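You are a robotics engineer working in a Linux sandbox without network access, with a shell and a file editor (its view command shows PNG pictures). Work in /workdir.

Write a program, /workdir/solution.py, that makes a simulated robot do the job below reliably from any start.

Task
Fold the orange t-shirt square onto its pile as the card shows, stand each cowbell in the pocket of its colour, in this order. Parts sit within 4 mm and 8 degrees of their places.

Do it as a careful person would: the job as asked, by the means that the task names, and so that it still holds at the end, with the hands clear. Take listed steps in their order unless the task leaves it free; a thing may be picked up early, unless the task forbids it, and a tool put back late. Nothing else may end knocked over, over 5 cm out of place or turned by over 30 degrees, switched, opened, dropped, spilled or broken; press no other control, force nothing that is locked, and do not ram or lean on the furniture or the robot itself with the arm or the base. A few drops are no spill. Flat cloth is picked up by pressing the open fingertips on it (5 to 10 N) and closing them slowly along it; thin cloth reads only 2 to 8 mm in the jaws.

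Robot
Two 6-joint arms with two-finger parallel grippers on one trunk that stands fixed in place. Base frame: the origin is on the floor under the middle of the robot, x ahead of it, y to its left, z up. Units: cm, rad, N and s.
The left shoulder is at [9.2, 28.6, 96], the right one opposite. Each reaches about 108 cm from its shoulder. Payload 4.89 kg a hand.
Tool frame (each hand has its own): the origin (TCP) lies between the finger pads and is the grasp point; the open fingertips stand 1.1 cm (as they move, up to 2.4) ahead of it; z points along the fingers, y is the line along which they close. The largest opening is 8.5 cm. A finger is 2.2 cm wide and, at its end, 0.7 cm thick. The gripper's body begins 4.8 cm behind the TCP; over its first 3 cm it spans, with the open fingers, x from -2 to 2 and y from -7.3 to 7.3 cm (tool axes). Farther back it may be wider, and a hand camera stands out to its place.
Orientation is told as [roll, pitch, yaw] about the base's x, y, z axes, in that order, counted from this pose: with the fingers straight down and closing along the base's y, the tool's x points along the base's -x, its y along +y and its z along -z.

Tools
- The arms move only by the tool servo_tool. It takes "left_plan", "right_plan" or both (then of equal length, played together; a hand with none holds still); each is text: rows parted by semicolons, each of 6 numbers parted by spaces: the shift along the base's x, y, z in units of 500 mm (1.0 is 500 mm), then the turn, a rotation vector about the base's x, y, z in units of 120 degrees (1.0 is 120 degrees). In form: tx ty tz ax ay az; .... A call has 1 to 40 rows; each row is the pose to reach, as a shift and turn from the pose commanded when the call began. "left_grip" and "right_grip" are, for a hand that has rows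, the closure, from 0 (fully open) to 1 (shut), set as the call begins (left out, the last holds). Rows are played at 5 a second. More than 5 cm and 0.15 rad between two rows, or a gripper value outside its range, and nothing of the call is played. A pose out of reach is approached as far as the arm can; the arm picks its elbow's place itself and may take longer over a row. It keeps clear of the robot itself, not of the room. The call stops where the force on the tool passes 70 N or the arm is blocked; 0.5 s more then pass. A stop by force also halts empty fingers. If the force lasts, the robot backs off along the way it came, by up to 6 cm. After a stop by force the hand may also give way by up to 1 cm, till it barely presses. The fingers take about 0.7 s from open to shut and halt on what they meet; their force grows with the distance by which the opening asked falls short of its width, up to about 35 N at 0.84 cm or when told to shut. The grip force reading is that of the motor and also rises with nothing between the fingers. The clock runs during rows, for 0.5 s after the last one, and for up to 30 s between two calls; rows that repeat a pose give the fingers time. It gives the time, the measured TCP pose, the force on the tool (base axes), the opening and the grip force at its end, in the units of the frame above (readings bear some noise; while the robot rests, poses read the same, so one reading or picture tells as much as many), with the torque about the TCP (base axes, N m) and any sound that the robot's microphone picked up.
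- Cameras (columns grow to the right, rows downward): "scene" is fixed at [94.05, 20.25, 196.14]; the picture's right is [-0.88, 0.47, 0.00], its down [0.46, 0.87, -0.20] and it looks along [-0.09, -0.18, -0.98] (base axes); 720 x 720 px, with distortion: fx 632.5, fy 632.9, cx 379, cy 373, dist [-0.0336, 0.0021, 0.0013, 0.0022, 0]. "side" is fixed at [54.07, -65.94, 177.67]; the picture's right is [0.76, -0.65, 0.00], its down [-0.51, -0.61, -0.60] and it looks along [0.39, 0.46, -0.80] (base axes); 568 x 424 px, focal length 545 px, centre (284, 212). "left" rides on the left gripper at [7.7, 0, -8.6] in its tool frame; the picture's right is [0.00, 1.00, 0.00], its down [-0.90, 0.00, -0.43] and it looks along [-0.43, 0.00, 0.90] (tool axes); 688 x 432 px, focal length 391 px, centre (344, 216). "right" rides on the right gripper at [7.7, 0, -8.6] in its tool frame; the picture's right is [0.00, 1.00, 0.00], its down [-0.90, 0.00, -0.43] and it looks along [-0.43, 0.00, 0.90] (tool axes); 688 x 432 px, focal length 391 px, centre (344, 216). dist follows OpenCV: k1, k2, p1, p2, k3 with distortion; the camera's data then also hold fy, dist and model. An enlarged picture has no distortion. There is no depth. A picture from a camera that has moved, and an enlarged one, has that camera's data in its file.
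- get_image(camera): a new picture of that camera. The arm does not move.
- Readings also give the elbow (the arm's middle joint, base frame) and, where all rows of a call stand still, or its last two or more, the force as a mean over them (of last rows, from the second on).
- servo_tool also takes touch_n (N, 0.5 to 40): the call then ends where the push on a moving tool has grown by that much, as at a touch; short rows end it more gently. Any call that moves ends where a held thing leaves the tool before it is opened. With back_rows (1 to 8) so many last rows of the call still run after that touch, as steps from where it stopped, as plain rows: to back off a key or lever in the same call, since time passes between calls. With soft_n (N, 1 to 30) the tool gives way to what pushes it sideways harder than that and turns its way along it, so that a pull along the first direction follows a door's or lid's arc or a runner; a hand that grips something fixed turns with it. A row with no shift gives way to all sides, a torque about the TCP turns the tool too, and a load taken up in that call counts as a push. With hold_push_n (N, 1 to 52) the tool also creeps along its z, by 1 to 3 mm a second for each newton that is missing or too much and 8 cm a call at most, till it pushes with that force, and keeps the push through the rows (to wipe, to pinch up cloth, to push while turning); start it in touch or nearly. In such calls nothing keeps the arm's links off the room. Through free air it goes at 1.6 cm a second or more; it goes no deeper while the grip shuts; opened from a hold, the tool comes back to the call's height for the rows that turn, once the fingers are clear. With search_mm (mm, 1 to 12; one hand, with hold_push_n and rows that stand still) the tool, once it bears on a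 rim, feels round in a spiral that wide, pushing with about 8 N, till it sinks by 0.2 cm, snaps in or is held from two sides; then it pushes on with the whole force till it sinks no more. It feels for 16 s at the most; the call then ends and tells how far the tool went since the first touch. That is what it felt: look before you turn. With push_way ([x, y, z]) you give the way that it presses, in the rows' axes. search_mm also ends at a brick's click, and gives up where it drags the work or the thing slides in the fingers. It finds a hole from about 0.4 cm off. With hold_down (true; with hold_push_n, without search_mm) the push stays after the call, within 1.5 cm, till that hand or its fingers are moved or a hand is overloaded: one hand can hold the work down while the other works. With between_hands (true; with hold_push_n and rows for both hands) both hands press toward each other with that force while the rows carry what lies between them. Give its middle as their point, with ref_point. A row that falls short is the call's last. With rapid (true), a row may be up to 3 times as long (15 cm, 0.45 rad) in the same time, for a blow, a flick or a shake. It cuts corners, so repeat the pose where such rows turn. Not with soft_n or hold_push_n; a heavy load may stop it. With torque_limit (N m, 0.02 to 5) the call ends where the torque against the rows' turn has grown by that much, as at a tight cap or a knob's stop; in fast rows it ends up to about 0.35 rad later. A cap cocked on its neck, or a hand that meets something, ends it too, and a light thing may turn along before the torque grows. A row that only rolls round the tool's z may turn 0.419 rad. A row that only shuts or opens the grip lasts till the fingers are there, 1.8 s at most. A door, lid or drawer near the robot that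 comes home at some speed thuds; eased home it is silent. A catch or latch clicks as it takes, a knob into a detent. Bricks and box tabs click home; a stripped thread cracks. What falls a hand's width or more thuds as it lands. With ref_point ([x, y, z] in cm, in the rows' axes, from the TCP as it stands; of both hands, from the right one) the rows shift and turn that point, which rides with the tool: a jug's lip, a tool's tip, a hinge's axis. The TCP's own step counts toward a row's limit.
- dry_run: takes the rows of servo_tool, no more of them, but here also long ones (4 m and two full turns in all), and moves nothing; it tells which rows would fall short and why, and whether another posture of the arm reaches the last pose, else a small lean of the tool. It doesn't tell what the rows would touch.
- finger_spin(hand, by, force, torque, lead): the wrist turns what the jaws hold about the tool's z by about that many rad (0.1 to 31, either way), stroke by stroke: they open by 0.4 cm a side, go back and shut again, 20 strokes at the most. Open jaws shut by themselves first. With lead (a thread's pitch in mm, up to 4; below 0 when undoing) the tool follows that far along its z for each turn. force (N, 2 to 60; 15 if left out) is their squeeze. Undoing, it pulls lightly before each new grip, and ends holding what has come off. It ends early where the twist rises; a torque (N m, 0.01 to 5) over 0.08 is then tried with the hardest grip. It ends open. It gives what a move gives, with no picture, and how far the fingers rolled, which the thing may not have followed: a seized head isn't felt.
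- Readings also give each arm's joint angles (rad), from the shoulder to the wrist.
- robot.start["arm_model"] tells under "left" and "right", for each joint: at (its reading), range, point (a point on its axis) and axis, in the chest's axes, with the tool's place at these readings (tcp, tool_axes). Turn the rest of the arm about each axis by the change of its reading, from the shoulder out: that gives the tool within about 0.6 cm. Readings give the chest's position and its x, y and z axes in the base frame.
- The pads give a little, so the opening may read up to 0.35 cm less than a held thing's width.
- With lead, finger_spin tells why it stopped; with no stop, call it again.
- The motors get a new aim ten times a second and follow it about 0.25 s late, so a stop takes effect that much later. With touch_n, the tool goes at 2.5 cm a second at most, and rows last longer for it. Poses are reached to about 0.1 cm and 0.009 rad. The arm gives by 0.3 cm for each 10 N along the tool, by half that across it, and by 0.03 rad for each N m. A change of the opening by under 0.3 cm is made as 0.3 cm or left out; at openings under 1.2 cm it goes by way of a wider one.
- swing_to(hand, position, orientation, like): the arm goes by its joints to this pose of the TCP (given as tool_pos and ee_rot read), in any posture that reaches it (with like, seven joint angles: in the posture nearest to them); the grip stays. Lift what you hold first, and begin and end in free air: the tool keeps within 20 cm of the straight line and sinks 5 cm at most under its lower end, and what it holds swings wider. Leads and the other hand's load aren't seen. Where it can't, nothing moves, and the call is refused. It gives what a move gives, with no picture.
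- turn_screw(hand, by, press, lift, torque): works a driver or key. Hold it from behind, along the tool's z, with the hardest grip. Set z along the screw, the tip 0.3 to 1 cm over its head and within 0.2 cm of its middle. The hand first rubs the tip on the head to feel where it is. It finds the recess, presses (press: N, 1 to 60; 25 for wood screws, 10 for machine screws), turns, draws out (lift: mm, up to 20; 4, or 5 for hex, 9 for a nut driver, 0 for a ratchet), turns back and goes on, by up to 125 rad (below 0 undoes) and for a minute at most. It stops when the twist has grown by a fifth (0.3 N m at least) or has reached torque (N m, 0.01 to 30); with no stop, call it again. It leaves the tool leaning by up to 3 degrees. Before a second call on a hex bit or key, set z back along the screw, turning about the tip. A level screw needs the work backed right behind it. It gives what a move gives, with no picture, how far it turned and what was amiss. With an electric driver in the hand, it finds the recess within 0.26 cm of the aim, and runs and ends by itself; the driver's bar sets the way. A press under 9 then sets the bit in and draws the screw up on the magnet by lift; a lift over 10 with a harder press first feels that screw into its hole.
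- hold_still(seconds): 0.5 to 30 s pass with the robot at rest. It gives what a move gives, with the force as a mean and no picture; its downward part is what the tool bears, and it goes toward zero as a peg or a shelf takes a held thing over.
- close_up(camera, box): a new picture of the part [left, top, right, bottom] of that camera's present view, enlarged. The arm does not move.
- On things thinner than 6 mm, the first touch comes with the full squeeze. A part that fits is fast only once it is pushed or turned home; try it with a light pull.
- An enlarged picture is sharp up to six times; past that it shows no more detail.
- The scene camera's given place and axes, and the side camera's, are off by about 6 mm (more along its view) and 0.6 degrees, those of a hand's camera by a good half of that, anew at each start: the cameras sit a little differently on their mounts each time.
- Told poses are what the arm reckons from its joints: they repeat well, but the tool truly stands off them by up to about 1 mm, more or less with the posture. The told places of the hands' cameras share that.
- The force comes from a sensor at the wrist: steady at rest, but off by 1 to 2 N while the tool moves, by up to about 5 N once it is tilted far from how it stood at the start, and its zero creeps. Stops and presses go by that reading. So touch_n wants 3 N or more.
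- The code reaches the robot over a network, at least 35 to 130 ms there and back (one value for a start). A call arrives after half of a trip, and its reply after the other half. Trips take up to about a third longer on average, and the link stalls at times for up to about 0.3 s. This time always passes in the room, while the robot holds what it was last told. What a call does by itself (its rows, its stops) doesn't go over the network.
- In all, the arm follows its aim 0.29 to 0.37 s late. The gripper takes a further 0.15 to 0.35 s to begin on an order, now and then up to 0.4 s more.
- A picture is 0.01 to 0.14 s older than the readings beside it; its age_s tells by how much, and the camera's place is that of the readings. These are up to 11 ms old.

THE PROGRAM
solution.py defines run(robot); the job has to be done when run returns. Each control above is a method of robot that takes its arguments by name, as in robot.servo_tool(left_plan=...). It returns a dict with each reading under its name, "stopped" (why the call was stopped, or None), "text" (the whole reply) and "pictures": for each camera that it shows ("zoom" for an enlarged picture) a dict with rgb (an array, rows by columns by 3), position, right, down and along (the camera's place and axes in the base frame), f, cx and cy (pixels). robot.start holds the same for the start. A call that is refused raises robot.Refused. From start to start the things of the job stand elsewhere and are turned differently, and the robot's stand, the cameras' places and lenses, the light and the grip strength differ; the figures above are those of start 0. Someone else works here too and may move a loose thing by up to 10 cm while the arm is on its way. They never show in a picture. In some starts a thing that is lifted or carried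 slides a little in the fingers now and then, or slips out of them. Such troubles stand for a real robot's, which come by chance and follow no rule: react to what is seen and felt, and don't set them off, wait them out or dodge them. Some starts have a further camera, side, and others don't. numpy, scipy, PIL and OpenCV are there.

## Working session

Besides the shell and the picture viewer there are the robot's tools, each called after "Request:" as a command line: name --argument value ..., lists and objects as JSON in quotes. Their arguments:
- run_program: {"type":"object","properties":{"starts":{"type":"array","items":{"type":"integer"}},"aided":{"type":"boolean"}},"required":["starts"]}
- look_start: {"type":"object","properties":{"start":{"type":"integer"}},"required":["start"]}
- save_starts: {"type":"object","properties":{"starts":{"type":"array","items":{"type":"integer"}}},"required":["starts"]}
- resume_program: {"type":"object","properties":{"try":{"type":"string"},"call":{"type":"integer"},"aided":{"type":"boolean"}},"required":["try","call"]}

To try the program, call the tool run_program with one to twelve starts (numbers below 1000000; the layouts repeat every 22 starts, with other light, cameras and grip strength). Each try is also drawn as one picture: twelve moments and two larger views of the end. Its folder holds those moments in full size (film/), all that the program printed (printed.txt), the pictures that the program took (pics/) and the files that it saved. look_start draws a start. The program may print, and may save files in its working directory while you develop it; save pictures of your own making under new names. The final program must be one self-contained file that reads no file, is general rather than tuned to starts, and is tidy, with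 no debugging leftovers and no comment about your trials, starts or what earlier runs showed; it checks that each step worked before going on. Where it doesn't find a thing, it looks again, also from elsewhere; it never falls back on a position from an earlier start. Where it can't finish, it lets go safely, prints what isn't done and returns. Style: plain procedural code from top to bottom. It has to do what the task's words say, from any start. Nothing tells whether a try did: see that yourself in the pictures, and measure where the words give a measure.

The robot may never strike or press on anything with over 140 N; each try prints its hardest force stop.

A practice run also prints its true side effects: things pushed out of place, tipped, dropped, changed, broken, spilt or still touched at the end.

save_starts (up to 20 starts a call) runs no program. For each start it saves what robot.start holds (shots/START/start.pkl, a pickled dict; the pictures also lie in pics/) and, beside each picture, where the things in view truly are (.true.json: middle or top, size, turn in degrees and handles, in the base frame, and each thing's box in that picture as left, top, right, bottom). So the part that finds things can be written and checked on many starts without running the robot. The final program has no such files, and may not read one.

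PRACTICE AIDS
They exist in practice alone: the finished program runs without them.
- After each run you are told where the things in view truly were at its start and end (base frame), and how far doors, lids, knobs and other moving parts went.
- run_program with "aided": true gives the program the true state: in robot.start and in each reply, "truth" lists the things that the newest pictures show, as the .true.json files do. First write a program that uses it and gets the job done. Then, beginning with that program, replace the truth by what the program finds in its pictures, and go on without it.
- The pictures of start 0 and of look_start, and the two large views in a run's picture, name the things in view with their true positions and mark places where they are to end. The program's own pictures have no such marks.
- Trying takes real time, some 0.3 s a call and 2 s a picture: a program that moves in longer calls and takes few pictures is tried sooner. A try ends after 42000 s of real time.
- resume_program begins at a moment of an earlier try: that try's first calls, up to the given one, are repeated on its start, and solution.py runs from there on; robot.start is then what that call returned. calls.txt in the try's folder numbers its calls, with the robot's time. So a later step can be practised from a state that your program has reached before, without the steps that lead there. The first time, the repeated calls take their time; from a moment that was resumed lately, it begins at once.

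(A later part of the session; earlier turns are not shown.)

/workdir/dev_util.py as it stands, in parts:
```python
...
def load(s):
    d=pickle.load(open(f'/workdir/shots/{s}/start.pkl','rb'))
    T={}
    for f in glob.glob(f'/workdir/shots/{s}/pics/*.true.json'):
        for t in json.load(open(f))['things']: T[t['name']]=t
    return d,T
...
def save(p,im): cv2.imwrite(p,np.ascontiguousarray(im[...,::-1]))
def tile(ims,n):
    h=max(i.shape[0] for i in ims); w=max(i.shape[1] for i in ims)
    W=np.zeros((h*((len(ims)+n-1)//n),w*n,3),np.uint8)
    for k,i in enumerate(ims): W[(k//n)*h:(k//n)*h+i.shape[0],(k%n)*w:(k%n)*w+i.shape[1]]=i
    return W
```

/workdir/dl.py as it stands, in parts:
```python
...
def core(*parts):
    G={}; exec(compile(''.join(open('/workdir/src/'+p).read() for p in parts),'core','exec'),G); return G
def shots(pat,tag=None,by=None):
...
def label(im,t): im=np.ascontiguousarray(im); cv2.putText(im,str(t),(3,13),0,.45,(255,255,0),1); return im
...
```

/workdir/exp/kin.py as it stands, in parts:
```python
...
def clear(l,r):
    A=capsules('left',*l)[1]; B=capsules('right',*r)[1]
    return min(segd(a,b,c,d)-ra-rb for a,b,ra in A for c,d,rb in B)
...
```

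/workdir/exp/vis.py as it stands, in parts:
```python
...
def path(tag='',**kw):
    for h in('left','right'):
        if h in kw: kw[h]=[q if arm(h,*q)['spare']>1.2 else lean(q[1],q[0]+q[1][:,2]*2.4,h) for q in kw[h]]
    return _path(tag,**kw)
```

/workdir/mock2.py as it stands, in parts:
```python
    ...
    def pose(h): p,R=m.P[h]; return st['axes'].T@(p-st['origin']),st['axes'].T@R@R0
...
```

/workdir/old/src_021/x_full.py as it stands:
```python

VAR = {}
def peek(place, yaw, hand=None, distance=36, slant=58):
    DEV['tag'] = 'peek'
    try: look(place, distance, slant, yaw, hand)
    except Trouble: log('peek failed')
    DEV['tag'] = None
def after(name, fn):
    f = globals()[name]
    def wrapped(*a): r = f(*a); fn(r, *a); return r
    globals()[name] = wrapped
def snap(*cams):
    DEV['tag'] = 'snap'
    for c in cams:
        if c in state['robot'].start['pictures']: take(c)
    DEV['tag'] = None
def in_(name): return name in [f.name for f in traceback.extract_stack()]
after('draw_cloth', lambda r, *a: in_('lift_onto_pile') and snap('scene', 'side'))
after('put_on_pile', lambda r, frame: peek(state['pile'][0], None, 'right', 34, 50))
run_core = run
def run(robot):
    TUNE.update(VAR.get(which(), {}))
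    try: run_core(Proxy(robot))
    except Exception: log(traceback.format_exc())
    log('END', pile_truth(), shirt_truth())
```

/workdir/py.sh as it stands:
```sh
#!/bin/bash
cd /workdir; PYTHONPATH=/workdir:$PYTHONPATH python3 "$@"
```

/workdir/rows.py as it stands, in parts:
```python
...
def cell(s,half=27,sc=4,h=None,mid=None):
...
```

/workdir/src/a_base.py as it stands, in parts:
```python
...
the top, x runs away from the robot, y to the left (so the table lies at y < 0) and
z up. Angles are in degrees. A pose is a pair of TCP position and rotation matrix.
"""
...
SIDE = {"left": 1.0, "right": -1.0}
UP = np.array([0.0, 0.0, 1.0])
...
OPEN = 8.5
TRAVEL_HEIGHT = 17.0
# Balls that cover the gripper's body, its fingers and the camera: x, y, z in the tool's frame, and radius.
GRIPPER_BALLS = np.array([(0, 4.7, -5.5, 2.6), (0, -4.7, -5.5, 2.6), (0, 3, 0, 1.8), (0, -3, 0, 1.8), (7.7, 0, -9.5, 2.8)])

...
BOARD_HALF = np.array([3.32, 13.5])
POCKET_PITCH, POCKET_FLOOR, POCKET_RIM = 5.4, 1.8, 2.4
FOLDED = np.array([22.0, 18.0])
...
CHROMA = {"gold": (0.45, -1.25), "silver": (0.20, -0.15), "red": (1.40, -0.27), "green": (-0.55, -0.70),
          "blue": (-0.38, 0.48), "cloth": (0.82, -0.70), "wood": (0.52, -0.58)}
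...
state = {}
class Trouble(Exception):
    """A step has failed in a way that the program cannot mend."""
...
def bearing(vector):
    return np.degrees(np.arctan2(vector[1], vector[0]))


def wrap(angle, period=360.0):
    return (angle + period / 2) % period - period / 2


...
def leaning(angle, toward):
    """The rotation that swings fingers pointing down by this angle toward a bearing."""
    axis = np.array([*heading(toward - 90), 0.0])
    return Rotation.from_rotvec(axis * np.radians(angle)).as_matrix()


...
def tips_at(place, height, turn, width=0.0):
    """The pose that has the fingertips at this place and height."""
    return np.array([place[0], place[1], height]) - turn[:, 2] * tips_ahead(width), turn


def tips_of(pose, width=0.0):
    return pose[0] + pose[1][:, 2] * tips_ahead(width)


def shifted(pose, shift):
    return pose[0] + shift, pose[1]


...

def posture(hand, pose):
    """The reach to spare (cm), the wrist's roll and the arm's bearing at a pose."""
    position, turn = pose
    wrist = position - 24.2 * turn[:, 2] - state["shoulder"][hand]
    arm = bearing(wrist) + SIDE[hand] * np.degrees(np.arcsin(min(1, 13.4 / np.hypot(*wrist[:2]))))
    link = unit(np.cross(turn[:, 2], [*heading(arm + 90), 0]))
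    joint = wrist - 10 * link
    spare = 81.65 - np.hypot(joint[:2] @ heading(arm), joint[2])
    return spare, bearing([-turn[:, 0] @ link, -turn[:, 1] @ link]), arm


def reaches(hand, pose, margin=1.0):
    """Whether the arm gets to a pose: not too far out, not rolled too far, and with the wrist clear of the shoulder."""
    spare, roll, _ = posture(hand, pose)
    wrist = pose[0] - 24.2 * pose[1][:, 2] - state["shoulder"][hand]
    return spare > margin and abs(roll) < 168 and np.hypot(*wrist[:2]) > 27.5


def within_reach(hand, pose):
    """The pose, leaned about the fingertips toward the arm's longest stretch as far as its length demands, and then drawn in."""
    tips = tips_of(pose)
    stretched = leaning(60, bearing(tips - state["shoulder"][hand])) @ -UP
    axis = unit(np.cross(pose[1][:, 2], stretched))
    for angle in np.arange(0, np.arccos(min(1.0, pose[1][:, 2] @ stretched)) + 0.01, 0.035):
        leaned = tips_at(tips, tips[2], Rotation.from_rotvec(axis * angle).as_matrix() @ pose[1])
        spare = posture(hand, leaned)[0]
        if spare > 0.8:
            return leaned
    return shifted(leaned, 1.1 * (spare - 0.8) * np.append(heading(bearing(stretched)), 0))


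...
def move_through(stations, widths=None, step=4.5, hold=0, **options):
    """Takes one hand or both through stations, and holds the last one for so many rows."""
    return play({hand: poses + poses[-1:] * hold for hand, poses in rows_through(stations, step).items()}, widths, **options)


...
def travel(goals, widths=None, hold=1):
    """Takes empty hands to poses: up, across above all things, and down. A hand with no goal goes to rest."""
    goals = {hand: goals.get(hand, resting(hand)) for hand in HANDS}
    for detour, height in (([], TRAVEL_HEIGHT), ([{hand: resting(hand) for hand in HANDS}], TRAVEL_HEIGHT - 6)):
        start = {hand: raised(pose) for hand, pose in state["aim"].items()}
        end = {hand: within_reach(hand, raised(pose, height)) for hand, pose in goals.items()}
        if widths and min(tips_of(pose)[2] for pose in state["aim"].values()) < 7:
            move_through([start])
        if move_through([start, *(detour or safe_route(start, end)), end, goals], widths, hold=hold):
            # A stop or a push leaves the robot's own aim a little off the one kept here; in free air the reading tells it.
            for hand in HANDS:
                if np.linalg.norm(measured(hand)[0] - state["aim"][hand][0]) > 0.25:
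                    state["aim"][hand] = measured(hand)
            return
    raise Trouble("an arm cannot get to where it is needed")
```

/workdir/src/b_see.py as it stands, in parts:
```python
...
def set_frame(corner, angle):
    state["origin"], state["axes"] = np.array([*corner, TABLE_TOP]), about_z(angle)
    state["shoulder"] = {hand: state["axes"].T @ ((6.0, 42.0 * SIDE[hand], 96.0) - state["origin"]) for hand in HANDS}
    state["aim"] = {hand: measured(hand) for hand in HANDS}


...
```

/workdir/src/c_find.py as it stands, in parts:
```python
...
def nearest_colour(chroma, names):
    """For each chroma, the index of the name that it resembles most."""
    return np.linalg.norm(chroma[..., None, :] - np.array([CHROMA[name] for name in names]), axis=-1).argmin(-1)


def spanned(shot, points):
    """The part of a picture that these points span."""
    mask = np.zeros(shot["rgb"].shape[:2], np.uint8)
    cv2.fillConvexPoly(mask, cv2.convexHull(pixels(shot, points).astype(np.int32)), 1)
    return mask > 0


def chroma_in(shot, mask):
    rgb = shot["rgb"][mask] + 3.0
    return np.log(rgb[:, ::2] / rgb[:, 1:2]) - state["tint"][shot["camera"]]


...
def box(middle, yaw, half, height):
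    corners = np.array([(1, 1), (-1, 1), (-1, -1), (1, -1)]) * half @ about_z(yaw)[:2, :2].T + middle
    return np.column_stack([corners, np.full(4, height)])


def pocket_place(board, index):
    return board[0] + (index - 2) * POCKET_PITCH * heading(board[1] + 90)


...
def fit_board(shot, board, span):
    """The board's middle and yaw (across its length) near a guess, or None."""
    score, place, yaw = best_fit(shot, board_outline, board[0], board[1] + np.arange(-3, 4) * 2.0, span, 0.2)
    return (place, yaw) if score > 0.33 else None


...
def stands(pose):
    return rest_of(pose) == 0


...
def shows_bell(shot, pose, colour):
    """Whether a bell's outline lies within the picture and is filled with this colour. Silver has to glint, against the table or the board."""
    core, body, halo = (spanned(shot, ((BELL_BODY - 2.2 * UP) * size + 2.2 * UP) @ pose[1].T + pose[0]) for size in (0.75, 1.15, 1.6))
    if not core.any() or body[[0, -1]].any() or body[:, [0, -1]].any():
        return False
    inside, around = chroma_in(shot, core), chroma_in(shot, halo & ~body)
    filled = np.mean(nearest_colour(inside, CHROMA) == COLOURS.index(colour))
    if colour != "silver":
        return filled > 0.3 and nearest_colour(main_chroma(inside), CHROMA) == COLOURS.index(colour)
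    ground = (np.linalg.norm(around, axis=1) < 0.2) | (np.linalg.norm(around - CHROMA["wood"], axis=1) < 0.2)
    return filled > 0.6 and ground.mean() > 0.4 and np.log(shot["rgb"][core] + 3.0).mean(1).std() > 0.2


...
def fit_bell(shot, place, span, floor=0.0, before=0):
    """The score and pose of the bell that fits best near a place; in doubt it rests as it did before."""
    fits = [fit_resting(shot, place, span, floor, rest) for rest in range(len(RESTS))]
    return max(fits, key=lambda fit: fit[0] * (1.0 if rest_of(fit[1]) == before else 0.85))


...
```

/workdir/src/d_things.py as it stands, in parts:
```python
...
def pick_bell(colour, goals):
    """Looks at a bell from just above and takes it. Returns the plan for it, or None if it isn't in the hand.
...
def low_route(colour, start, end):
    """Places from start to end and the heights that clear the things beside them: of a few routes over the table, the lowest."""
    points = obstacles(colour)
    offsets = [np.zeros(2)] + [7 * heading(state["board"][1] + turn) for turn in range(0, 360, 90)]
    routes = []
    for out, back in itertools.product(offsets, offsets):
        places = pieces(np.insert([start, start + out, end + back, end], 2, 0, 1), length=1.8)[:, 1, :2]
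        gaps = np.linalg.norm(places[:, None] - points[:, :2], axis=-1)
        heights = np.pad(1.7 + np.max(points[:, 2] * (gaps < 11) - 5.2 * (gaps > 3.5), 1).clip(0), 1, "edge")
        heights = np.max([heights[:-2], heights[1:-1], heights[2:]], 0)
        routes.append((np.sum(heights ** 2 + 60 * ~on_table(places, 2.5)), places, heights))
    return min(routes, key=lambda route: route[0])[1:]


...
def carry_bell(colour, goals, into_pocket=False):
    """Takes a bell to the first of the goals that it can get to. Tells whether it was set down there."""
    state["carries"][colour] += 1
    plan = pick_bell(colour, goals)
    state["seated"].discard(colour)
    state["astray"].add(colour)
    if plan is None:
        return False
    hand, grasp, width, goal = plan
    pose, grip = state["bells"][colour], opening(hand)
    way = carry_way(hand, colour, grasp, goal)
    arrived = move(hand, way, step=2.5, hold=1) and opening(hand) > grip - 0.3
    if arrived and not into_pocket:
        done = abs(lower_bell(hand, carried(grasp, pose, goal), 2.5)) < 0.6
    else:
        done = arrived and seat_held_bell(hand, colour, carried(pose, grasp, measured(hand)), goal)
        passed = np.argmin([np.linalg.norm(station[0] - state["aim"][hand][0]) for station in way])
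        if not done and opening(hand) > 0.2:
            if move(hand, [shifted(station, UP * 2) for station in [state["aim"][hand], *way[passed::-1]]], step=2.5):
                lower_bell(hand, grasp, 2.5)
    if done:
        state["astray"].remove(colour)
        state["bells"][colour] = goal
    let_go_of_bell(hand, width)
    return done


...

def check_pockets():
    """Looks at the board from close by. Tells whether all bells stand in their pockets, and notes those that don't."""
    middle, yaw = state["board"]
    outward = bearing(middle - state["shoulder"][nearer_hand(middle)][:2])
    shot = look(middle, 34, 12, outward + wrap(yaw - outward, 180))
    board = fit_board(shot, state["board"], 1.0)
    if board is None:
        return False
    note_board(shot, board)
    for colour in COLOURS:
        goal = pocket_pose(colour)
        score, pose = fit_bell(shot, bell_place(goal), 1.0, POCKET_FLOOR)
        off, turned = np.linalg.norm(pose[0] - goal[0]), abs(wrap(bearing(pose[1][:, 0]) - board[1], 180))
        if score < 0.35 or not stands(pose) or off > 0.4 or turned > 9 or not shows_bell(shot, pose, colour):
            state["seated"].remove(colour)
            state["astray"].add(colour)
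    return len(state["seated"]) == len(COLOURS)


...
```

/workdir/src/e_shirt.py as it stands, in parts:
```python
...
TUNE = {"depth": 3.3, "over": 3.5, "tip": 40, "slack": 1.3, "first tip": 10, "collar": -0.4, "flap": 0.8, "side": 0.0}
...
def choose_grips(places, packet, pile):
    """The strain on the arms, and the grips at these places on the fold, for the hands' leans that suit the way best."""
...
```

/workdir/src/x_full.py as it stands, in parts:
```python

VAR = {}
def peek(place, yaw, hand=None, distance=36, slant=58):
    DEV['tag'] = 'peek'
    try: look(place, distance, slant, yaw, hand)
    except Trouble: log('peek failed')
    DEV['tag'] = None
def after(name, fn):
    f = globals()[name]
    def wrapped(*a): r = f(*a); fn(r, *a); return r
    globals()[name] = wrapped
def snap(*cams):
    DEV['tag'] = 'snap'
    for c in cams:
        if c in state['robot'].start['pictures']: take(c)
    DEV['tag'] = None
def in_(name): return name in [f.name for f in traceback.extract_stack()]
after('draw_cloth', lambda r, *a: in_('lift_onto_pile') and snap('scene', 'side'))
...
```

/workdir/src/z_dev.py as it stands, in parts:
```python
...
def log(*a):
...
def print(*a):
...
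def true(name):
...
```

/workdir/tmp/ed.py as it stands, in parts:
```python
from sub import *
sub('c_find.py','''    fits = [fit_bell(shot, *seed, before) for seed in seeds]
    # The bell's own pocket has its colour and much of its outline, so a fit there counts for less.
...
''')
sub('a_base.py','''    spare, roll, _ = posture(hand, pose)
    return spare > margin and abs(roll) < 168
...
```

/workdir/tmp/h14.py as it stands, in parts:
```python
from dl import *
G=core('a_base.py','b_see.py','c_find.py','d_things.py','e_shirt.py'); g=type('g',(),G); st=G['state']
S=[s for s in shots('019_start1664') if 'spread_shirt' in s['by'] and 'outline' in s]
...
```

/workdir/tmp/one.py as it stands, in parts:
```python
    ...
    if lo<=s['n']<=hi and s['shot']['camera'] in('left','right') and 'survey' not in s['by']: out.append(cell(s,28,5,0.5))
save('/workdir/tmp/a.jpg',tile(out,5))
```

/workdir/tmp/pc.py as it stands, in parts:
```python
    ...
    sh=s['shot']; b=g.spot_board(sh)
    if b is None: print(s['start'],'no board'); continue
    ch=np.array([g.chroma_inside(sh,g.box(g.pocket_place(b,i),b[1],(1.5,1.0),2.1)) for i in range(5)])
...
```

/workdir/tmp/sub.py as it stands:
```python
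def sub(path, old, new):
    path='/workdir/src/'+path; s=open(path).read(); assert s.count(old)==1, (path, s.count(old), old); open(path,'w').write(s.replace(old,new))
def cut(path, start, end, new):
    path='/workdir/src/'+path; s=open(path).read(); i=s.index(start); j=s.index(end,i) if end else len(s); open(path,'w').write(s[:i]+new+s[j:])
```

```bash
cd /workdir; cat > tmp/cp.py <<'EOF'
from dl import *
G=core('a_base.py','b_see.py','c_find.py'); g=type('g',(),G); st=G['state']
out=[]
for s in shots('02[01]*',by='check_pockets'):
    st.clear(); st.update(origin=s['origin'],axes=s['axes'],reply=s['reply'],tint=dict(s['tint']),mount=dict(s['mount'])); g.set_frame(s['origin'][:2],g.bearing(s['axes'][:,0])); sh=s['shot']
    if sum(o[0]==s['start'] for o in out)>=2: continue
    d=sh['along']*np.cos(.148)-sh['down']*np.sin(.148); mid=(sh['position']-d*sh['position'][2]/d[2])[:2]
    yaw=g.bearing(sh['right'])+90
    b=g.fit_board(sh,(mid,yaw),2.0)
    if b is None: print(s['start'],'no board'); continue
    res=[]
    for i in range(5):
        p=g.pocket_place(b,i); sc,pose=g.fit_bell(sh,p,1.0,1.8)
        col=[c for c in g.COLOURS if g.shows_bell(sh,pose,c)]
        t='%s %.2f o%.2f t%.0f%s'%(col and col[0][:3] or '---',sc,np.linalg.norm(pose[0][:2]-p),abs(g.wrap(g.bearing(pose[1][:,0])-b[1],180)),'' if g.stands(pose) else ' LY')
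        if not col or col[0]=='silver':
            core_,body,halo=(g.spanned(sh,((g.BELL_BODY-2.2*g.UP)*z+2.2*g.UP)@pose[1].T+pose[0]) for z in(.75,1.15,1.6))
            ins,ar=g.chroma_in(sh,core_),g.chroma_in(sh,halo&~body)
            t+=' (f%.2f g%.2f s%.2f)'%(np.mean(g.nearest_colour(ins,g.CHROMA)==1),((np.linalg.norm(ar,axis=1)<.2)|(np.linalg.norm(ar-g.CHROMA['wood'],axis=1)<.2)).mean(),np.log(sh['rgb'][core_]+3.).mean(1).std())
        res.append(t)
    print(s['start'],' | '.join(res)); out.append((s['start'],label(sh['rgb'][60:260,140:550],s['start'])))
save('/workdir/tmp/a.jpg',tile([o[1] for o in out if o[0]>1695],4))
EOF
./py.sh tmp/cp.py
```

```text
1672 blu 0.57 o0.12 t2 | gre 0.55 o0.09 t2 | red 0.56 o0.05 t2 | sil 0.57 o0.05 t2 (f0.81 g0.66 s0.42) | gol 0.71 o0.05 t2
1673 blu 0.55 o0.11 t3 | gre 0.57 o0.12 t0 | red 0.57 o0.16 t6 | sil 0.58 o0.09 t0 (f0.85 g0.65 s0.44) | gol 0.73 o0.09 t2
1675 blu 0.56 o0.09 t3 | gre 0.59 o0.06 t0 | red 0.61 o0.12 t1 | sil 0.58 o0.16 t3 (f0.84 g0.61 s0.44) | gol 0.70 o0.12 t3
1680 gol 0.67 o0.00 t0 | sil 0.59 o0.05 t4 (f0.90 g0.69 s0.43) | red 0.63 o0.09 t1 | gre 0.62 o0.08 t1 | blu 0.62 o0.08 t1
1682 gol 0.65 o0.14 t1 | sil 0.51 o0.09 t1 (f0.99 g0.76 s0.43) | red 0.55 o0.09 t1 | gre 0.55 o0.12 t1 | blu 0.56 o0.13 t1
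1685 gol 0.68 o0.05 t1 | sil 0.56 o0.05 t4 (f0.97 g0.66 s0.41) | red 0.58 o0.14 t3 | gre 0.58 o0.08 t1 | blu 0.59 o0.04 t3
1688 gol 0.63 o0.09 t0 | sil 0.54 o0.03 t0 (f0.97 g0.67 s0.29) | red 0.64 o0.16 t0 | gre 0.60 o0.13 t0 | blu 0.62 o0.09 t0
1691 gol 0.63 o0.14 t3 | sil 0.53 o0.09 t0 (f0.99 g0.72 s0.26) | red 0.54 o0.09 t3 | gre 0.58 o0.05 t3 | blu 0.58 o0.16 t2
1692 blu 0.56 o0.09 t1 | gre 0.56 o0.07 t3 | red 0.59 o0.09 t3 | sil 0.58 o0.09 t1 (f0.83 g0.65 s0.46) | gol 0.74 o0.12 t2
1697 blu 0.55 o0.14 t2 | gre 0.60 o0.12 t0 | red 0.64 o0.12 t0 | sil 0.61 o0.09 t4 (f0.82 g0.62 s0.41) | gol 0.72 o0.16 t2
1699 blu 0.55 o0.12 t2 | gre 0.55 o0.11 t2 | red 0.61 o0.03 t1 | sil 0.55 o0.19 t5 (f0.78 g0.63 s0.39) | gol 0.69 o0.16 t1
1700 gol 0.64 o0.17 t2 | sil 0.58 o0.17 t1 (f0.97 g0.73 s0.34) | red 0.65 o0.13 t1 | gre 0.65 o0.18 t1 | blu 0.60 o0.11 t2
1703 gol 0.62 o0.11 t4 | sil 0.53 o0.09 t1 (f0.99 g0.68 s0.30) | red 0.62 o0.09 t1 | gre 0.62 o0.09 t2 | blu 0.64 o0.16 t2
1705 blu 0.62 o0.03 t2 | gre 0.57 o0.06 t3 | red 0.57 o0.19 t4 | --- 0.58 o0.06 t3 (f0.87 g0.29 s0.52) | gol 0.68 o0.05 t1
1705 blu 0.62 o0.03 t2 | gre 0.57 o0.06 t3 | red 0.59 o0.16 t0 | --- 0.56 o0.05 t6 (f0.89 g0.28 s0.51) | gol 0.68 o0.12 t3
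1707 gol 0.66 o0.12 t2 | sil 0.58 o0.09 t2 (f0.97 g0.60 s0.51) | red 0.58 o0.15 t0 | gre 0.58 o0.09 t2 | blu 0.61 o0.06 t2
1709 blu 0.57 o0.14 t2 | gre 0.58 o0.13 t0 | red 0.62 o0.07 t0 | sil 0.60 o0.16 t2 (f0.81 g0.52 s0.50) | gol 0.71 o0.05 t2
1711 gol 0.71 o0.09 t3 | sil 0.59 o0.09 t1 (f0.88 g0.64 s0.53) | red 0.58 o0.09 t1 | gre 0.59 o0.08 t4 | blu 0.58 o0.19 t1
1712 gol 0.68 o0.09 t1 | sil 0.54 o0.03 t1 (f0.86 g0.73 s0.40) | red 0.57 o0.03 t4 | gre 0.58 o0.03 t0 | blu 0.60 o0.03 t2
1714 blu 0.57 o0.05 t0 | gre 0.56 o0.08 t2 | red 0.59 o0.03 t3 | sil 0.57 o0.11 t3 (f0.83 g0.58 s0.42) | gol 0.72 o0.03 t3
```

View /workdir/tmp/a.jpg

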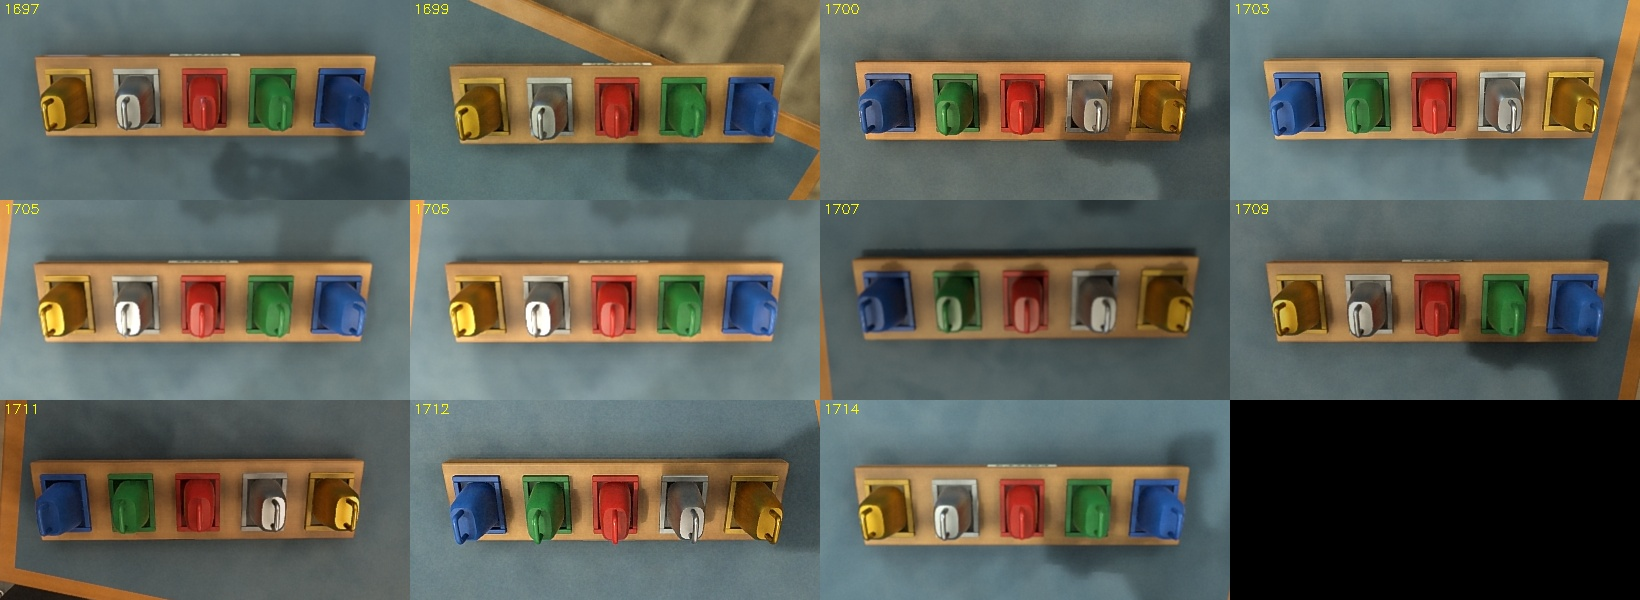

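```bash
cd /workdir; cat > exp/inner.py <<'EOF'
import numpy as np, re, pickle
from scipy.spatial.transform import Rotation as R
D=np.diag([-1.,1,-1])
def hd(a): return np.array([np.cos(np.radians(a)),np.sin(np.radians(a)),0])
def run(robot):
    out=[]; f=open('log.txt','w')
    for hand,sg in(('left',1),('right',-1)):
        p0=np.array(robot.start[hand+'_tool_pos']); S=np.array([6,42*sg,96.])
        for b in (-40,-20,0,20,40,60):
          for z in (76,90,110):
            for lean,to in ((0,0),(45,0),(45,90),(45,-90),(45,180)):
                if hand=='right' and z!=76: continue
                bb=b*sg; Rl=R.from_rotvec(hd(bb+to*sg-90)*np.radians(lean)); T=Rl*R.from_euler('z',bb,degrees=True); ax=T.as_matrix()@D[:,2]
                rows=[]; rs=list(np.arange(46,14,-1.))
                for r in rs:
                    p=S+r*hd(bb)+24.2*ax; p[2]=z
                    rows.append(' '.join('%.5f'%v for v in(*(p-p0)/50,*T.as_rotvec()/np.radians(120))))
                try: t=robot.dry_run(**{hand+'_plan':'; '.join(rows)})['text']
                except robot.Refused as e: t='REF '+str(e)
                out.append((hand,b,z,lean,to,t)); f.write('%s %d %d %d %d | %s\n'%(hand,b,z,lean,to,t[:400].replace('\n',' / '))); f.flush()
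EOF
cp exp/inner.py solution.py
```

```text
(no output)
```

Request:
run_program --starts '[14]' --aided true

```text
start 14: the program ran to its end; ended at 6 s after 120 calls; force stops 0; side effects: none; picture: runs/022_start14/film.png
truly, at the start (base frame, cm): orange t-shirt middle [77.0, 26.1, 77.5], its own corners (two of the hem, then the upper outer ends) [[75.5, 21.8, 74.3], [77.8, 25.2, 74.1], [85.4, 27.1, 74.1], [66.8, 28.7, 74.1]], the middle of its top edge [78.0, 31.6, 74.6], 20% lying open; prize board middle [42.4, 54.4, 75.2], turned 45.0 degrees; gold cowbell middle [42.5, 35.9, 76.9], turned 78.0 degrees; silver cowbell middle [51.3, 62.9, 76.9], turned 27.0 degrees; red cowbell middle [56.7, 34.7, 76.9], turned -162.0 degrees; green cowbell middle [33.9, 48.6, 76.9], turned -80.0 degrees; blue cowbell middle [61.9, 41.6, 76.9], turned -4.0 degrees
truly, at the end (base frame, cm): orange t-shirt middle [77.0, 26.1, 77.5], its own corners (two of the hem, then the upper outer ends) [[75.5, 21.8, 74.3], [77.8, 25.2, 74.1], [85.4, 27.1, 74.1], [66.8, 28.7, 74.1]], the middle of its top edge [78.0, 31.6, 74.6], 20% lying open; prize board middle [42.4, 54.4, 75.2], turned 45.0 degrees; gold cowbell middle [42.5, 35.9, 76.9], turned 78.0 degrees; silver cowbell middle [51.3, 62.9, 76.9], turned 27.0 degrees; red cowbell middle [56.7, 34.7, 76.9], turned -162.0 degrees; green cowbell middle [33.9, 48.6, 76.9], turned -80.0 degrees; blue cowbell middle [61.9, 41.6, 76.9], turned -4.0 degrees
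```

```bash
cd /workdir; head -3 runs/022*/log.txt | cut -c1-420; python3 - <<'EOF'
import re,glob
rows={}
for l in open(glob.glob('/workdir/runs/022*/log.txt')[0]):
    k,t=l.split(' | ',1); h,b,z,lean,to=k.split()
    m=re.search(r'rows? (\d+)',t); w=re.search(r'(body|other arm|joint|reach|far|limit)',t[m.end():]) if m else None
    rows.setdefault((h,z,b),[]).append('%s%s'%(47-int(m.group(1)) if m else '--', w.group(1)[0] if w else ' '))
for k,v in sorted(rows.items(),key=lambda kv:(kv[0][0],int(kv[0][1]),int(kv[0][2]))): print(k,v)
EOF
```

```text
left -40 76 0 0 | left hand would fall short: row 20, 21, 22, 23, 24, 25, 26, 27, 28, 29, 30, 31, 32 (row 20: the arm would meet the robot's body; short by 0.5 cm and 0.0 rad; no clear posture reaches the last pose from here)
left -40 76 45 0 | left hand would fall short: row 21, 22, 23, 24, 25, 26, 27, 28, 29, 30, 31, 32 (row 21: the arm would meet the robot's body; short by 1.0 cm and 0.0 rad; no clear posture reaches the last pose from here; it does with the tool turned by [0.017, 0.227, -0.14] rad about the base axes)
left -40 76 45 90 | left hand would fall short: row 20, 21, 22, 23, 24, 25, 26, 27, 28, 29, 30, 31, 32 (row 20: the arm would meet the robot's body; short by 0.5 cm and 0.0 rad; no clear posture reaches the last pose from here; it does with the tool turned by [-0.052, 0.227, 0.122] rad about the base axes)
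('left', '76', '-40') ['27b', '26b', '27b', '32b', '36b']
('left', '76', '-20') ['27b', '27b', '27b', '27b', '31b']
('left', '76', '0') ['27b', '26b', '27b', '27b', '28b']
('left', '76', '20') ['27b', '28b', '27b', '27b', '31b']
('left', '76', '40') ['27b', '27b', '27b', '27b', '34b']
('left', '76', '60') ['27b', '26b', '27b', '27b', '31b']
('left', '90', '-40') ['46o', '46o', '46o', '46o', '46o']
('left', '90', '-20') ['18b', '25b', '25b', '24b', '28b']
('left', '90', '0') ['20b', '25b', '25b', '24b', '28b']
('left', '90', '20') ['19b', '25b', '25b', '24b', '28b']
('left', '90', '40') ['18b', '25b', '25b', '24b', '28b']
('left', '90', '60') ['18b', '25b', '25b', '24b', '28b']
('left', '110', '-40') ['46o', '46o', '46o', '46o', '46o']
('left', '110', '-20') ['16b', '16b', '16b', '16b', '16b']
('left', '110', '0') ['19b', '19b', '19b', '18b', '18b']
('left', '110', '20') ['18b', '18b', '18b', '17b', '17b']
('left', '110', '40') ['-- ', '-- ', '-- ', '-- ', '-- ']
('left', '110', '60') ['16o', '17o', '17o', '-- ', '16o']
('right', '76', '-40') ['27b', '26b', '27b', '32b', '36b']
('right', '76', '-20') ['27b', '27b', '27b', '27b', '31b']
('right', '76', '0') ['27b', '26b', '27b', '27b', '28b']
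('right', '76', '20') ['27b', '28b', '27b', '27b', '31b']
('right', '76', '40') ['27b', '27b', '27b', '27b', '34b']
('right', '76', '60') ['27b', '26b', '27b', '27b', '31b']
```

```bash
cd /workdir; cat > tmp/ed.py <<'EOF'
from sub import *
sub('a_base.py','''def posture(hand, pose):
    """The reach to spare (cm), the wrist's roll and the arm's bearing at a pose."""
    position, turn = pose
    wrist = position - 24.2 * turn[:, 2] - state["shoulder"][hand]
''','''def wrist_of(hand, pose):
    """Where the wrist is at a pose, counted from the shoulder."""
    return pose[0] - 24.2 * pose[1][:, 2] - state["shoulder"][hand]


def posture(hand, pose):
    """The reach to spare (cm), the wrist's roll and the arm's bearing at a pose."""
    wrist, turn = wrist_of(hand, pose), pose[1]
''')
sub('a_base.py','''    wrist = pose[0] - 24.2 * pose[1][:, 2] - state["shoulder"][hand]
    return spare > margin and abs(roll) < 168 and np.hypot(*wrist[:2]) > 27.5
''','''    return spare > margin and abs(roll) < 168 and np.hypot(*wrist_of(hand, pose)[:2]) > LEAST_REACH
''')
sub('a_base.py','''TRAVEL_HEIGHT = 17.0
''','''TRAVEL_HEIGHT = 17.0
LEAST_REACH = 30.0
''')
sub('a_base.py','''    """The pose, leaned about the fingertips toward the arm's longest stretch as far as its length demands, and then drawn in."""
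    tips = tips_of(pose)
''','''    """The pose, leaned about the fingertips as far as the arm needs it to be; if it is still too far out, drawn in."""
    tips = tips_of(pose)
    for _ in range(20):
        if np.hypot(*wrist_of(hand, pose)[:2]) < LEAST_REACH:
            pose = tips_at(tips, tips[2], leaning(2, bearing(-wrist_of(hand, pose))) @ pose[1])
''')
sub('a_base.py','''            return
    raise Trouble("an arm cannot get''','''            return
        move_through([{hand: shifted(pose, 8 * SIDE[hand] * state["axes"][1] + 6 * UP) for hand, pose in state["aim"].items()}])
    raise Trouble("an arm cannot get''')
sub('a_base.py','''    """Takes empty hands to poses: up, across above all things, and down. A hand with no goal goes to rest."""
''','''    """Takes empty hands to poses: up, across above all things, and down. A hand with no goal goes to rest.

    If the arms are held up, they move apart and try again by way of their resting poses.
    """
''')
sub('c_find.py','''    inside, around = chroma_in(shot, core), chroma_in(shot, halo & ~body)
''','''    inside, around = chroma_in(shot, core), halo & ~body
''')
sub('c_find.py','''    ground = (np.linalg.norm(around, axis=1) < 0.2) | (np.linalg.norm(around - CHROMA["wood"], axis=1) < 0.2)
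''','''    ground = (np.linalg.norm(chroma_in(shot, around), axis=1) < 0.2) | spanned(shot, box(*state["board"], BOARD_HALF, POCKET_FLOOR))[around]
''')
sub('d_things.py','''    state["carries"][colour] += 1
    plan = pick_bell(colour, goals)
''','''    plan = pick_bell(colour, goals)
    state["carries"][colour] += 1
''')
sub('d_things.py','''    """Places from start to end and the heights that clear the things beside them: of a few routes over the table, the lowest."""
''','''    """Places from start to end and the heights for a bell there: of a few routes over the table, the lowest.

    The hand clears the things beside the route, and the bell those under it, even if it slides down to its loop.
    """
''')
sub('d_things.py','''        heights = np.pad(1.7 + np.max(points[:, 2] * (gaps < 11) - 5.2 * (gaps > 3.5), 1).clip(0), 1, "edge")
''','''        heights = np.pad(np.max(np.where(gaps < 3.5, points[:, 2] + 3.0, points[:, 2] * (gaps < 11) - 3.5), 1).clip(1.7), 1, "edge")
''')
sub('a_base.py','''POCKET_PITCH, POCKET_FLOOR''','''POCKET_PITCH, POCKET_FLOOR''')
EOF
PYTHONPATH=tmp python3 tmp/ed.py; python3 mock2.py -v 14 16 | cut -c1-420
cat > tmp/b16.py <<'EOF'
import sys; sys.path.insert(0,'/workdir')
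from dl import *
G=core('a_base.py','b_see.py','c_find.py','d_things.py','e_shirt.py'); g=type('g',(),G); st=G['state']
s=[s for s in shots('021_start1710') if 'see_packet' in s['by']][0]
st.update(origin=s['origin'],axes=s['axes'],reply=s['reply']); g.set_frame(s['origin'][:2],g.bearing(s['axes'][:,0])); print(st['shoulder'])
packet=(np.array([54.3,-9.25]),-4.6,np.array([10.9,9.3])); places={h:np.array([3.3-10.9,7.0*sd]) for h,sd in g.SIDE.items()}
for tip in (40,25):
  g.TUNE['tip']=tip
  for yaw in (0,12):
    print('tip',tip,'yaw',yaw)
    for y in (-31,-36,-41): print(y,['%d:%.1f'%(x,g.choose_grips(places,packet,(np.array([x,y],float),yaw))[0]) for x in (22,26,30,34,38,42)])
EOF
./py.sh tmp/b16.py
```

```text
== 14 sim 506 s, 428 calls, cpu 13: line -47.0 m-1 front -1.4 s9.0 go si re gr bl board HEAP[-8. 15.] Pl15/r15>32,-29 X20/26 Pr32/l12 X0/38 X20/4 X2/22 Pr0>29,-59/l0 X0/0 Pr38>5,4/l10>22,3 X0/0 PILE[-10.0, 4.0] GRIPS strain 2.9 pile [10.0, -80.0] 5 l lean 36 cam -90 r lean -9 cam -90 Pl37/r14 X0/4 X0/2 PUSH[10.0, -4.0] r37 board go si re gr bl 
== 16 sim 531 s, 429 calls, cpu 12: line 44.0 m1 front 0.6 s4.2 go si re gr bl board HEAP[20. 41.] Pl15/r15 X2/0 Pl32/r12 X20/0 X0/0 X6/0 Pl0>9,0/r0 X0/0 Pl38/r10>7,0 X0/0 PILE[10.0, 50.0] GRIPS strain 4.3 pile [30.0, -38.0] 0 l lean 36 cam 90 r lean 0 cam 90 Pl37/r9 X0/0 X6/0 PUSH[-10.0, -50.0] r37 board go si re gr bl 
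      262 move_through:273<let_go:1400<lift_onto_pile:1788<put_on_pile:1818 ['clear 1.6 caps (5, 0)']
      264 move_through:273<travel:332<look:505<<lambda>:66 ['clear 1.2 caps (5, 0)']
{'left': array([45.9027439 , 67.17670422, 22.        ]), 'right': array([-12.9736343 ,   7.26366649,  22.        ])}
tip 40 yaw 0
-31 ['22:40.9', '26:28.5', '30:16.5', '34:5.8', '38:0.9', '42:0.6']
-36 ['22:31.4', '26:19.9', '30:7.8', '34:0.9', '38:0.9', '42:0.9']
-41 ['22:21.7', '26:12.0', '30:8.7', '34:5.7', '38:3.1', '42:1.8']
tip 40 yaw 12
-31 ['22:40.2', '26:29.5', '30:16.3', '34:6.1', '38:0.9', '42:0.9']
-36 ['22:34.0', '26:23.4', '30:12.1', '34:8.0', '38:5.1', '42:2.4']
-41 ['22:29.3', '26:24.7', '30:20.4', '34:17.3', '38:14.5', '42:12.0']
tip 25 yaw 0
-31 ['22:19.3', '26:9.9', '30:2.9', '34:0.9', '38:0.6', '42:0.6']
-36 ['22:16.6', '26:5.0', '30:0.9', '34:0.9', '38:0.9', '42:0.6']
-41 ['22:10.8', '26:7.4', '30:4.4', '34:2.2', '38:1.1', '42:0.9']
tip 25 yaw 12
-31 ['22:27.0', '26:15.1', '30:6.1', '34:0.9', '38:0.9', '42:0.9']
-36 ['22:21.5', '26:10.5', '30:5.6', '34:2.5', '38:1.0', '42:0.9']
-41 ['22:21.8', '26:18.0', '30:14.9', '34:12.0', '38:9.4', '42:7.1']
```

```bash
cd /workdir; for d in runs/019*; do grep -h '^OVERHANG' $d/log.txt | tail -1 | cut -c1-420; done; python3 - <<'EOF'
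import json,glob
t=json.load(open('/workdir/shots/0/pics/000_scene.true.json'))
t=t['things'] if isinstance(t,dict) else t
for x in t:
    if 'shirt' in x['name']: print(x)
EOF
```

```text
OVERHANG [0.8, -0.08, 0.67, 1.62] pile0 [15.7, -84.1, 1.0] 12 pile1 [14.7, -85.4, 3.1] 14 {'centre': [13.5, -85.9, 5.5], 'corners': [[3.1, -79.6, 5.6], [6.6, -97.0, 6.1], [26.6, -93.5, 4.5], [22.5, -75.0, 4.7]], 'top_z': 82.5, 'own_corners': [[23.7, -82.2, 4.9], [25.5, -89.4, 5.8], [9.3, -87.2, 4.7], [14.8, -80.3, 7.6]], 'lies_open': 0.3, 'neck': [24.3, -84.7, 4.9]}
OVERHANG [0.91, 0.49, 1.4, 1.61] pile0 [14.6, -80.2, 1.0] -8 pile1 [13.6, -80.1, 3.1] -5 {'centre': [12.2, -79.9, 5.5], 'corners': [[1.4, -87.1, 6.3], [23.5, -89.7, 5.0], [25.2, -72.8, 5.0], [4.4, -70.3, 5.1]], 'top_z': 82.2, 'own_corners': [[23.8, -79.5, 4.6], [22.8, -84.6, 5.1], [10.9, -79.5, 5.5], [14.1, -75.9, 7.3]], 'lies_open': 0.3, 'neck': [22.2, -81.8, 5.7]}
OVERHANG [1.18, -0.14, 2.28, 1.59] pile0 [12.1, -71.7, 1.0] -1 pile1 [11.1, -72.1, 3.1] 1 {'centre': [10.6, -72.7, 5.5], 'corners': [[1.4, -64.4, 5.8], [1.2, -81.5, 6.3], [21.4, -80.5, 4.8], [21.7, -63.9, 4.5]], 'top_z': 81.9, 'own_corners': [[21.1, -71.0, 4.6], [20.5, -73.6, 5.1], [10.1, -70.5, 4.9], [13.6, -68.8, 7.3]], 'lies_open': 0.3, 'neck': [21.3, -73.5, 5.5]}
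OVERHANG [0.53, -0.35, -0.21, 2.22] pile0 [11.7, -70.1, 1.0] -8 pile1 [10.7, -69.8, 3.1] -6 {'centre': [8.4, -71.1, 5.7], 'corners': [[-1.0, -78.6, 5.8], [19.5, -81.0, 4.7], [20.0, -65.1, 6.0], [0.7, -62.2, 5.7]], 'top_z': 82.7, 'own_corners': [[18.5, -66.5, 4.3], [17.8, -72.3, 5.1], [14.1, -72.3, 5.7], [0.9, -74.0, 5.4]], 'lies_open': 0.3, 'neck': [18.4, -66.8, 7.9]}
OVERHANG [0.3, 0.6, 0.7, 1.8] pile0 [10.5, -70.0, 1.0] -4 pile1 [9.5, -70.2, 3.1] -0 {'centre': [8.2, -70.0, 5.4], 'corners': [[-1.7, -62.1, 5.5], [-2.1, -78.2, 5.7], [19.5, -78.9, 4.4], [19.5, -61.1, 5.5]], 'top_z': 81.6, 'own_corners': [[19.7, -68.7, 4.6], [19.0, -73.4, 5.2], [9.9, -71.5, 4.6], [10.5, -66.1, 6.9]], 'lies_open': 0.3, 'neck': [18.2, -70.6, 5.0]}
OVERHANG [0.11, -0.04, 0.52, 1.37] pile0 [13.0, -70.3, 1.0] -24 pile1 [12.1, -70.7, 3.1] -22 {'centre': [10.7, -70.6, 5.5], 'corners': [[-1.1, -74.9, 5.9], [17.2, -83.2, 4.8], [24.1, -67.1, 4.4], [4.8, -59.7, 5.9]], 'top_z': 81.7, 'own_corners': [[21.6, -73.8, 4.6], [19.3, -78.0, 5.1], [9.4, -70.7, 4.7], [14.4, -67.0, 7.0]], 'lies_open': 0.3, 'neck': [20.3, -74.8, 5.2]}
OVERHANG [0.02, 0.95, 0.93, 1.61] pile0 [13.4, -66.3, 1.0] -32 pile1 [12.6, -66.6, 3.1] -29 {'centre': [11.1, -66.0, 5.5], 'corners': [[-1.6, -68.4, 5.2], [16.1, -78.8, 5.5], [24.2, -61.9, 6.0], [7.3, -53.9, 6.4]], 'top_z': 82.0, 'own_corners': [[20.7, -69.8, 4.8], [18.7, -74.1, 5.2], [11.3, -68.1, 4.6], [16.0, -65.1, 7.1]], 'lies_open': 0.3, 'neck': [20.3, -71.5, 4.9]}
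OVERHANG [0.47, 0.51, 0.66, 1.64] pile0 [13.2, -64.1, 1.0] -23 pile1 [12.2, -64.5, 3.1] -21 {'centre': [10.5, -64.5, 5.4], 'corners': [[-1.3, -70.8, 6.0], [18.5, -77.3, 5.9], [24.8, -60.5, 5.1], [4.4, -53.8, 6.1]], 'top_z': 82.2, 'own_corners': [[21.9, -67.6, 5.5], [19.9, -72.0, 5.4], [6.9, -60.7, 5.0], [15.6, -60.0, 7.7]], 'lies_open': 0.3, 'neck': [20.0, -68.7, 5.1]}
OVERHANG [0.95, 2.08, 0.07, 1.41] pile0 [12.7, -62.1, 1.0] -22 pile1 [11.8, -62.4, 3.1] -19 {'centre': [11.2, -61.7, 5.3], 'corners': [[-0.6, -67.6, 6.0], [18.9, -74.0, 4.5], [24.8, -56.3, 4.4], [4.5, -50.4, 5.7]], 'top_z': 81.6, 'own_corners': [[22.5, -63.5, 4.9], [20.5, -69.5, 5.2], [12.1, -61.8, 4.6], [15.2, -57.2, 7.0]], 'lies_open': 0.3, 'neck': [21.0, -64.7, 4.8]}
OVERHANG [1.49, 0.42, 0.85, 2.94] pile0 [13.1, -74.8, 1.0] 18 pile1 [12.2, -75.9, 3.1] 22 {'centre': [11.3, -76.9, 5.5], 'corners': [[-0.4, -71.9, 5.8], [5.1, -87.4, 6.5], [23.2, -83.2, 5.0], [19.8, -64.8, 5.4]], 'top_z': 82.1, 'own_corners': [[21.5, -68.5, 5.6], [20.3, -78.1, 5.0], [16.1, -77.4, 5.7], [8.5, -77.9, 5.4]], 'lies_open': 0.3, 'neck': [19.2, -69.4, 6.2]}
OVERHANG [0.65, 0.65, 0.99, 2.37] pile0 [14.9, -66.9, 1.0] 25 pile1 [14.2, -67.4, 3.1] 28 {'centre': [13.1, -68.4, 5.5], 'corners': [[1.0, -64.9, 6.3], [8.0, -80.6, 5.7], [26.9, -73.0, 4.6], [20.6, -56.5, 4.8]], 'top_z': 81.9, 'own_corners': [[23.6, -64.2, 4.7], [24.3, -68.1, 5.1], [15.6, -70.5, 5.3], [11.6, -60.7, 7.3]], 'lies_open': 0.3, 'neck': [22.2, -63.3, 5.6]}
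{'name': 'orange t-shirt', 'centre': [86.2, -13.4, 77.5], 'corners': [[77.2, -13.3, 74.2], [88.5, -24.8, 75.1], [97.4, -11.6, 74.1], [85.5, -1.9, 74.2]], 'top_z': 85.8, 'own_corners': [[81.6, -12.6, 74.3], [85.3, -14.4, 74.1], [88.3, -21.7, 74.1], [87.4, -3.0, 74.1]], 'lies_open': 0.21, 'neck': [91.7, -13.7, 74.7], 'box': [285, 282, 390, 383]}
```

View /workdir/runs/021_start1709/film.png

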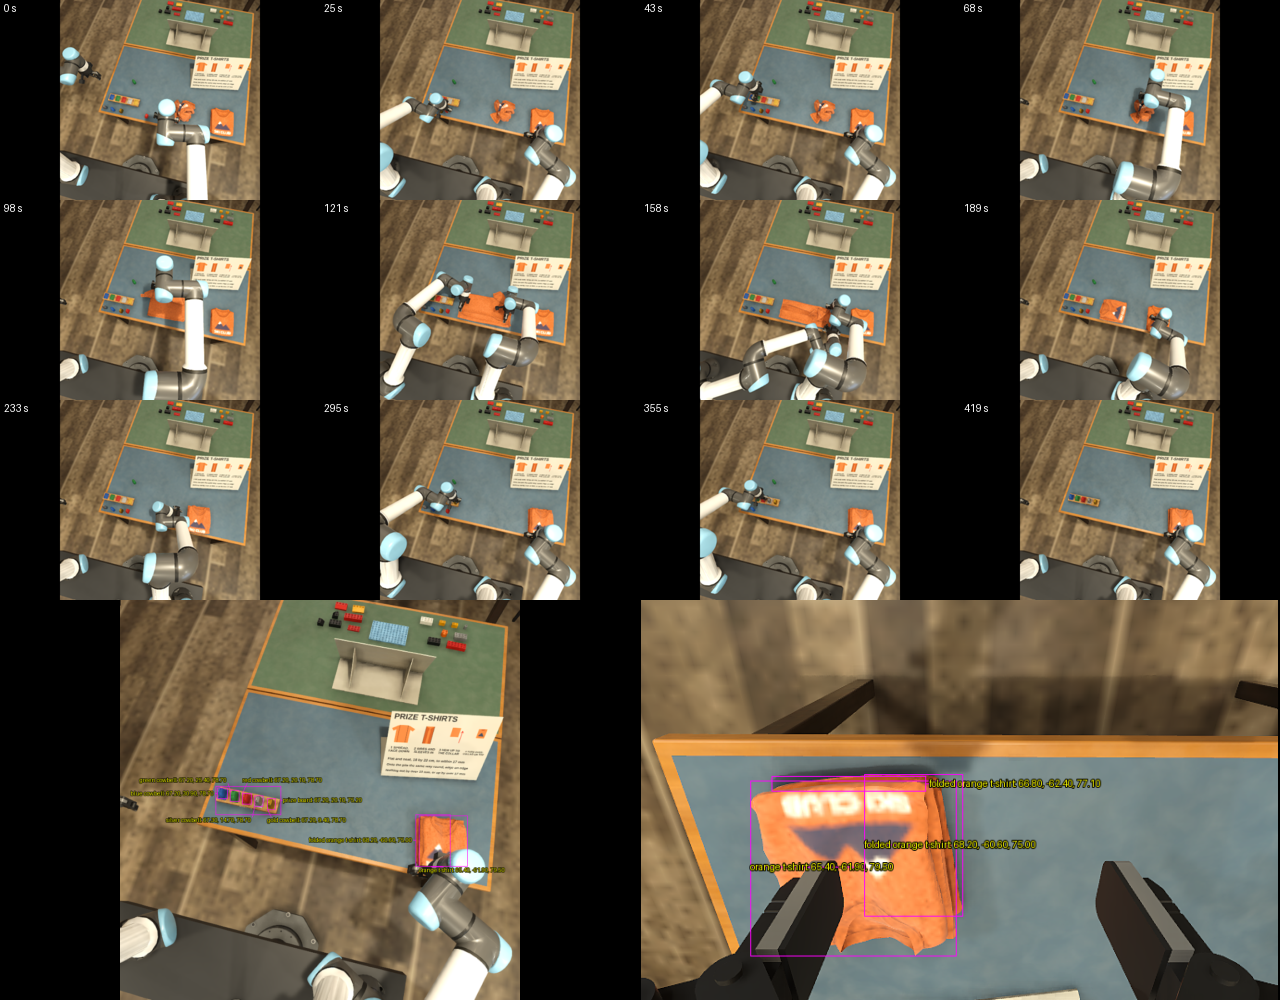

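```bash
cd /workdir; ls old; grep -h 'TUNE =' old/src_019/e_shirt.py; grep -h 'VAR' old/src_019/x_full.py | cut -c1-600; grep -h -i 'PAT' runs/019*/log.txt | cut -c1-60 | head -5; grep -h 'PAT' runs/019*/log.txt | grep -o "'top_z': [0-9.]*" | tr '\n' ' '; cat > tmp/sl.py <<'EOF'
from rows import *
pat=sys.argv[1]; rows={}
for s in shots(pat):
    by=s['by']
    if 'outline' in s and ('fold_far' in by or 'fold_in' in by) and s['start']%22 not in(16,3,13,17,14):
        o=s['outline']; mid=np.array([o[:,0].min()+(22 if 'far' in by else 10),o[:,1].min()+12]); s['outline']=None
        rows.setdefault(s['dir'],[]).append(cell(s,13,14,0.5,mid))
save('/workdir/tmp/a.jpg',tile([c for r in list(rows.values())[:6] for c in r[:2]],4))
EOF
./py.sh tmp/sl.py '021*'
```

```text
src_015
src_016
src_017
src_018
src_019
src_020
src_021
TUNE = {"depth": 3.3, "over": 3.5, "tip": 40, "slack": 1.7, "first tip": 10, "collar": -0.5, "flap": 0.8, "side": 0.4}
VAR = {1650: {'pat': 6}, 1652: {'pat': 12}, 1657: {'pat': 6}, 1660: {'pat': 12}, 1662: {'over': 2.5}, 1651: {'flap': 0.4}, 1658: {'collar': -1.0}}
    TUNE.update(VAR.get(which(), {}))
WORKPLACE -59.08 1.0 2.6 pile [20.17, -99.0] 14.04 [10.83, 9
100 travel<pat<put_on_pile t=264.9 real=5813   | l [-13.2, 2
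101 pat<put_on_pile<fold_shirt t=268.5 real=5931 STOP stoppe
102 pat<put_on_pile<fold_shirt t=269.8 real=5980   | r [6.9,
103 pat<put_on_pile<fold_shirt t=271.1 real=5983   | r [5.6,
```

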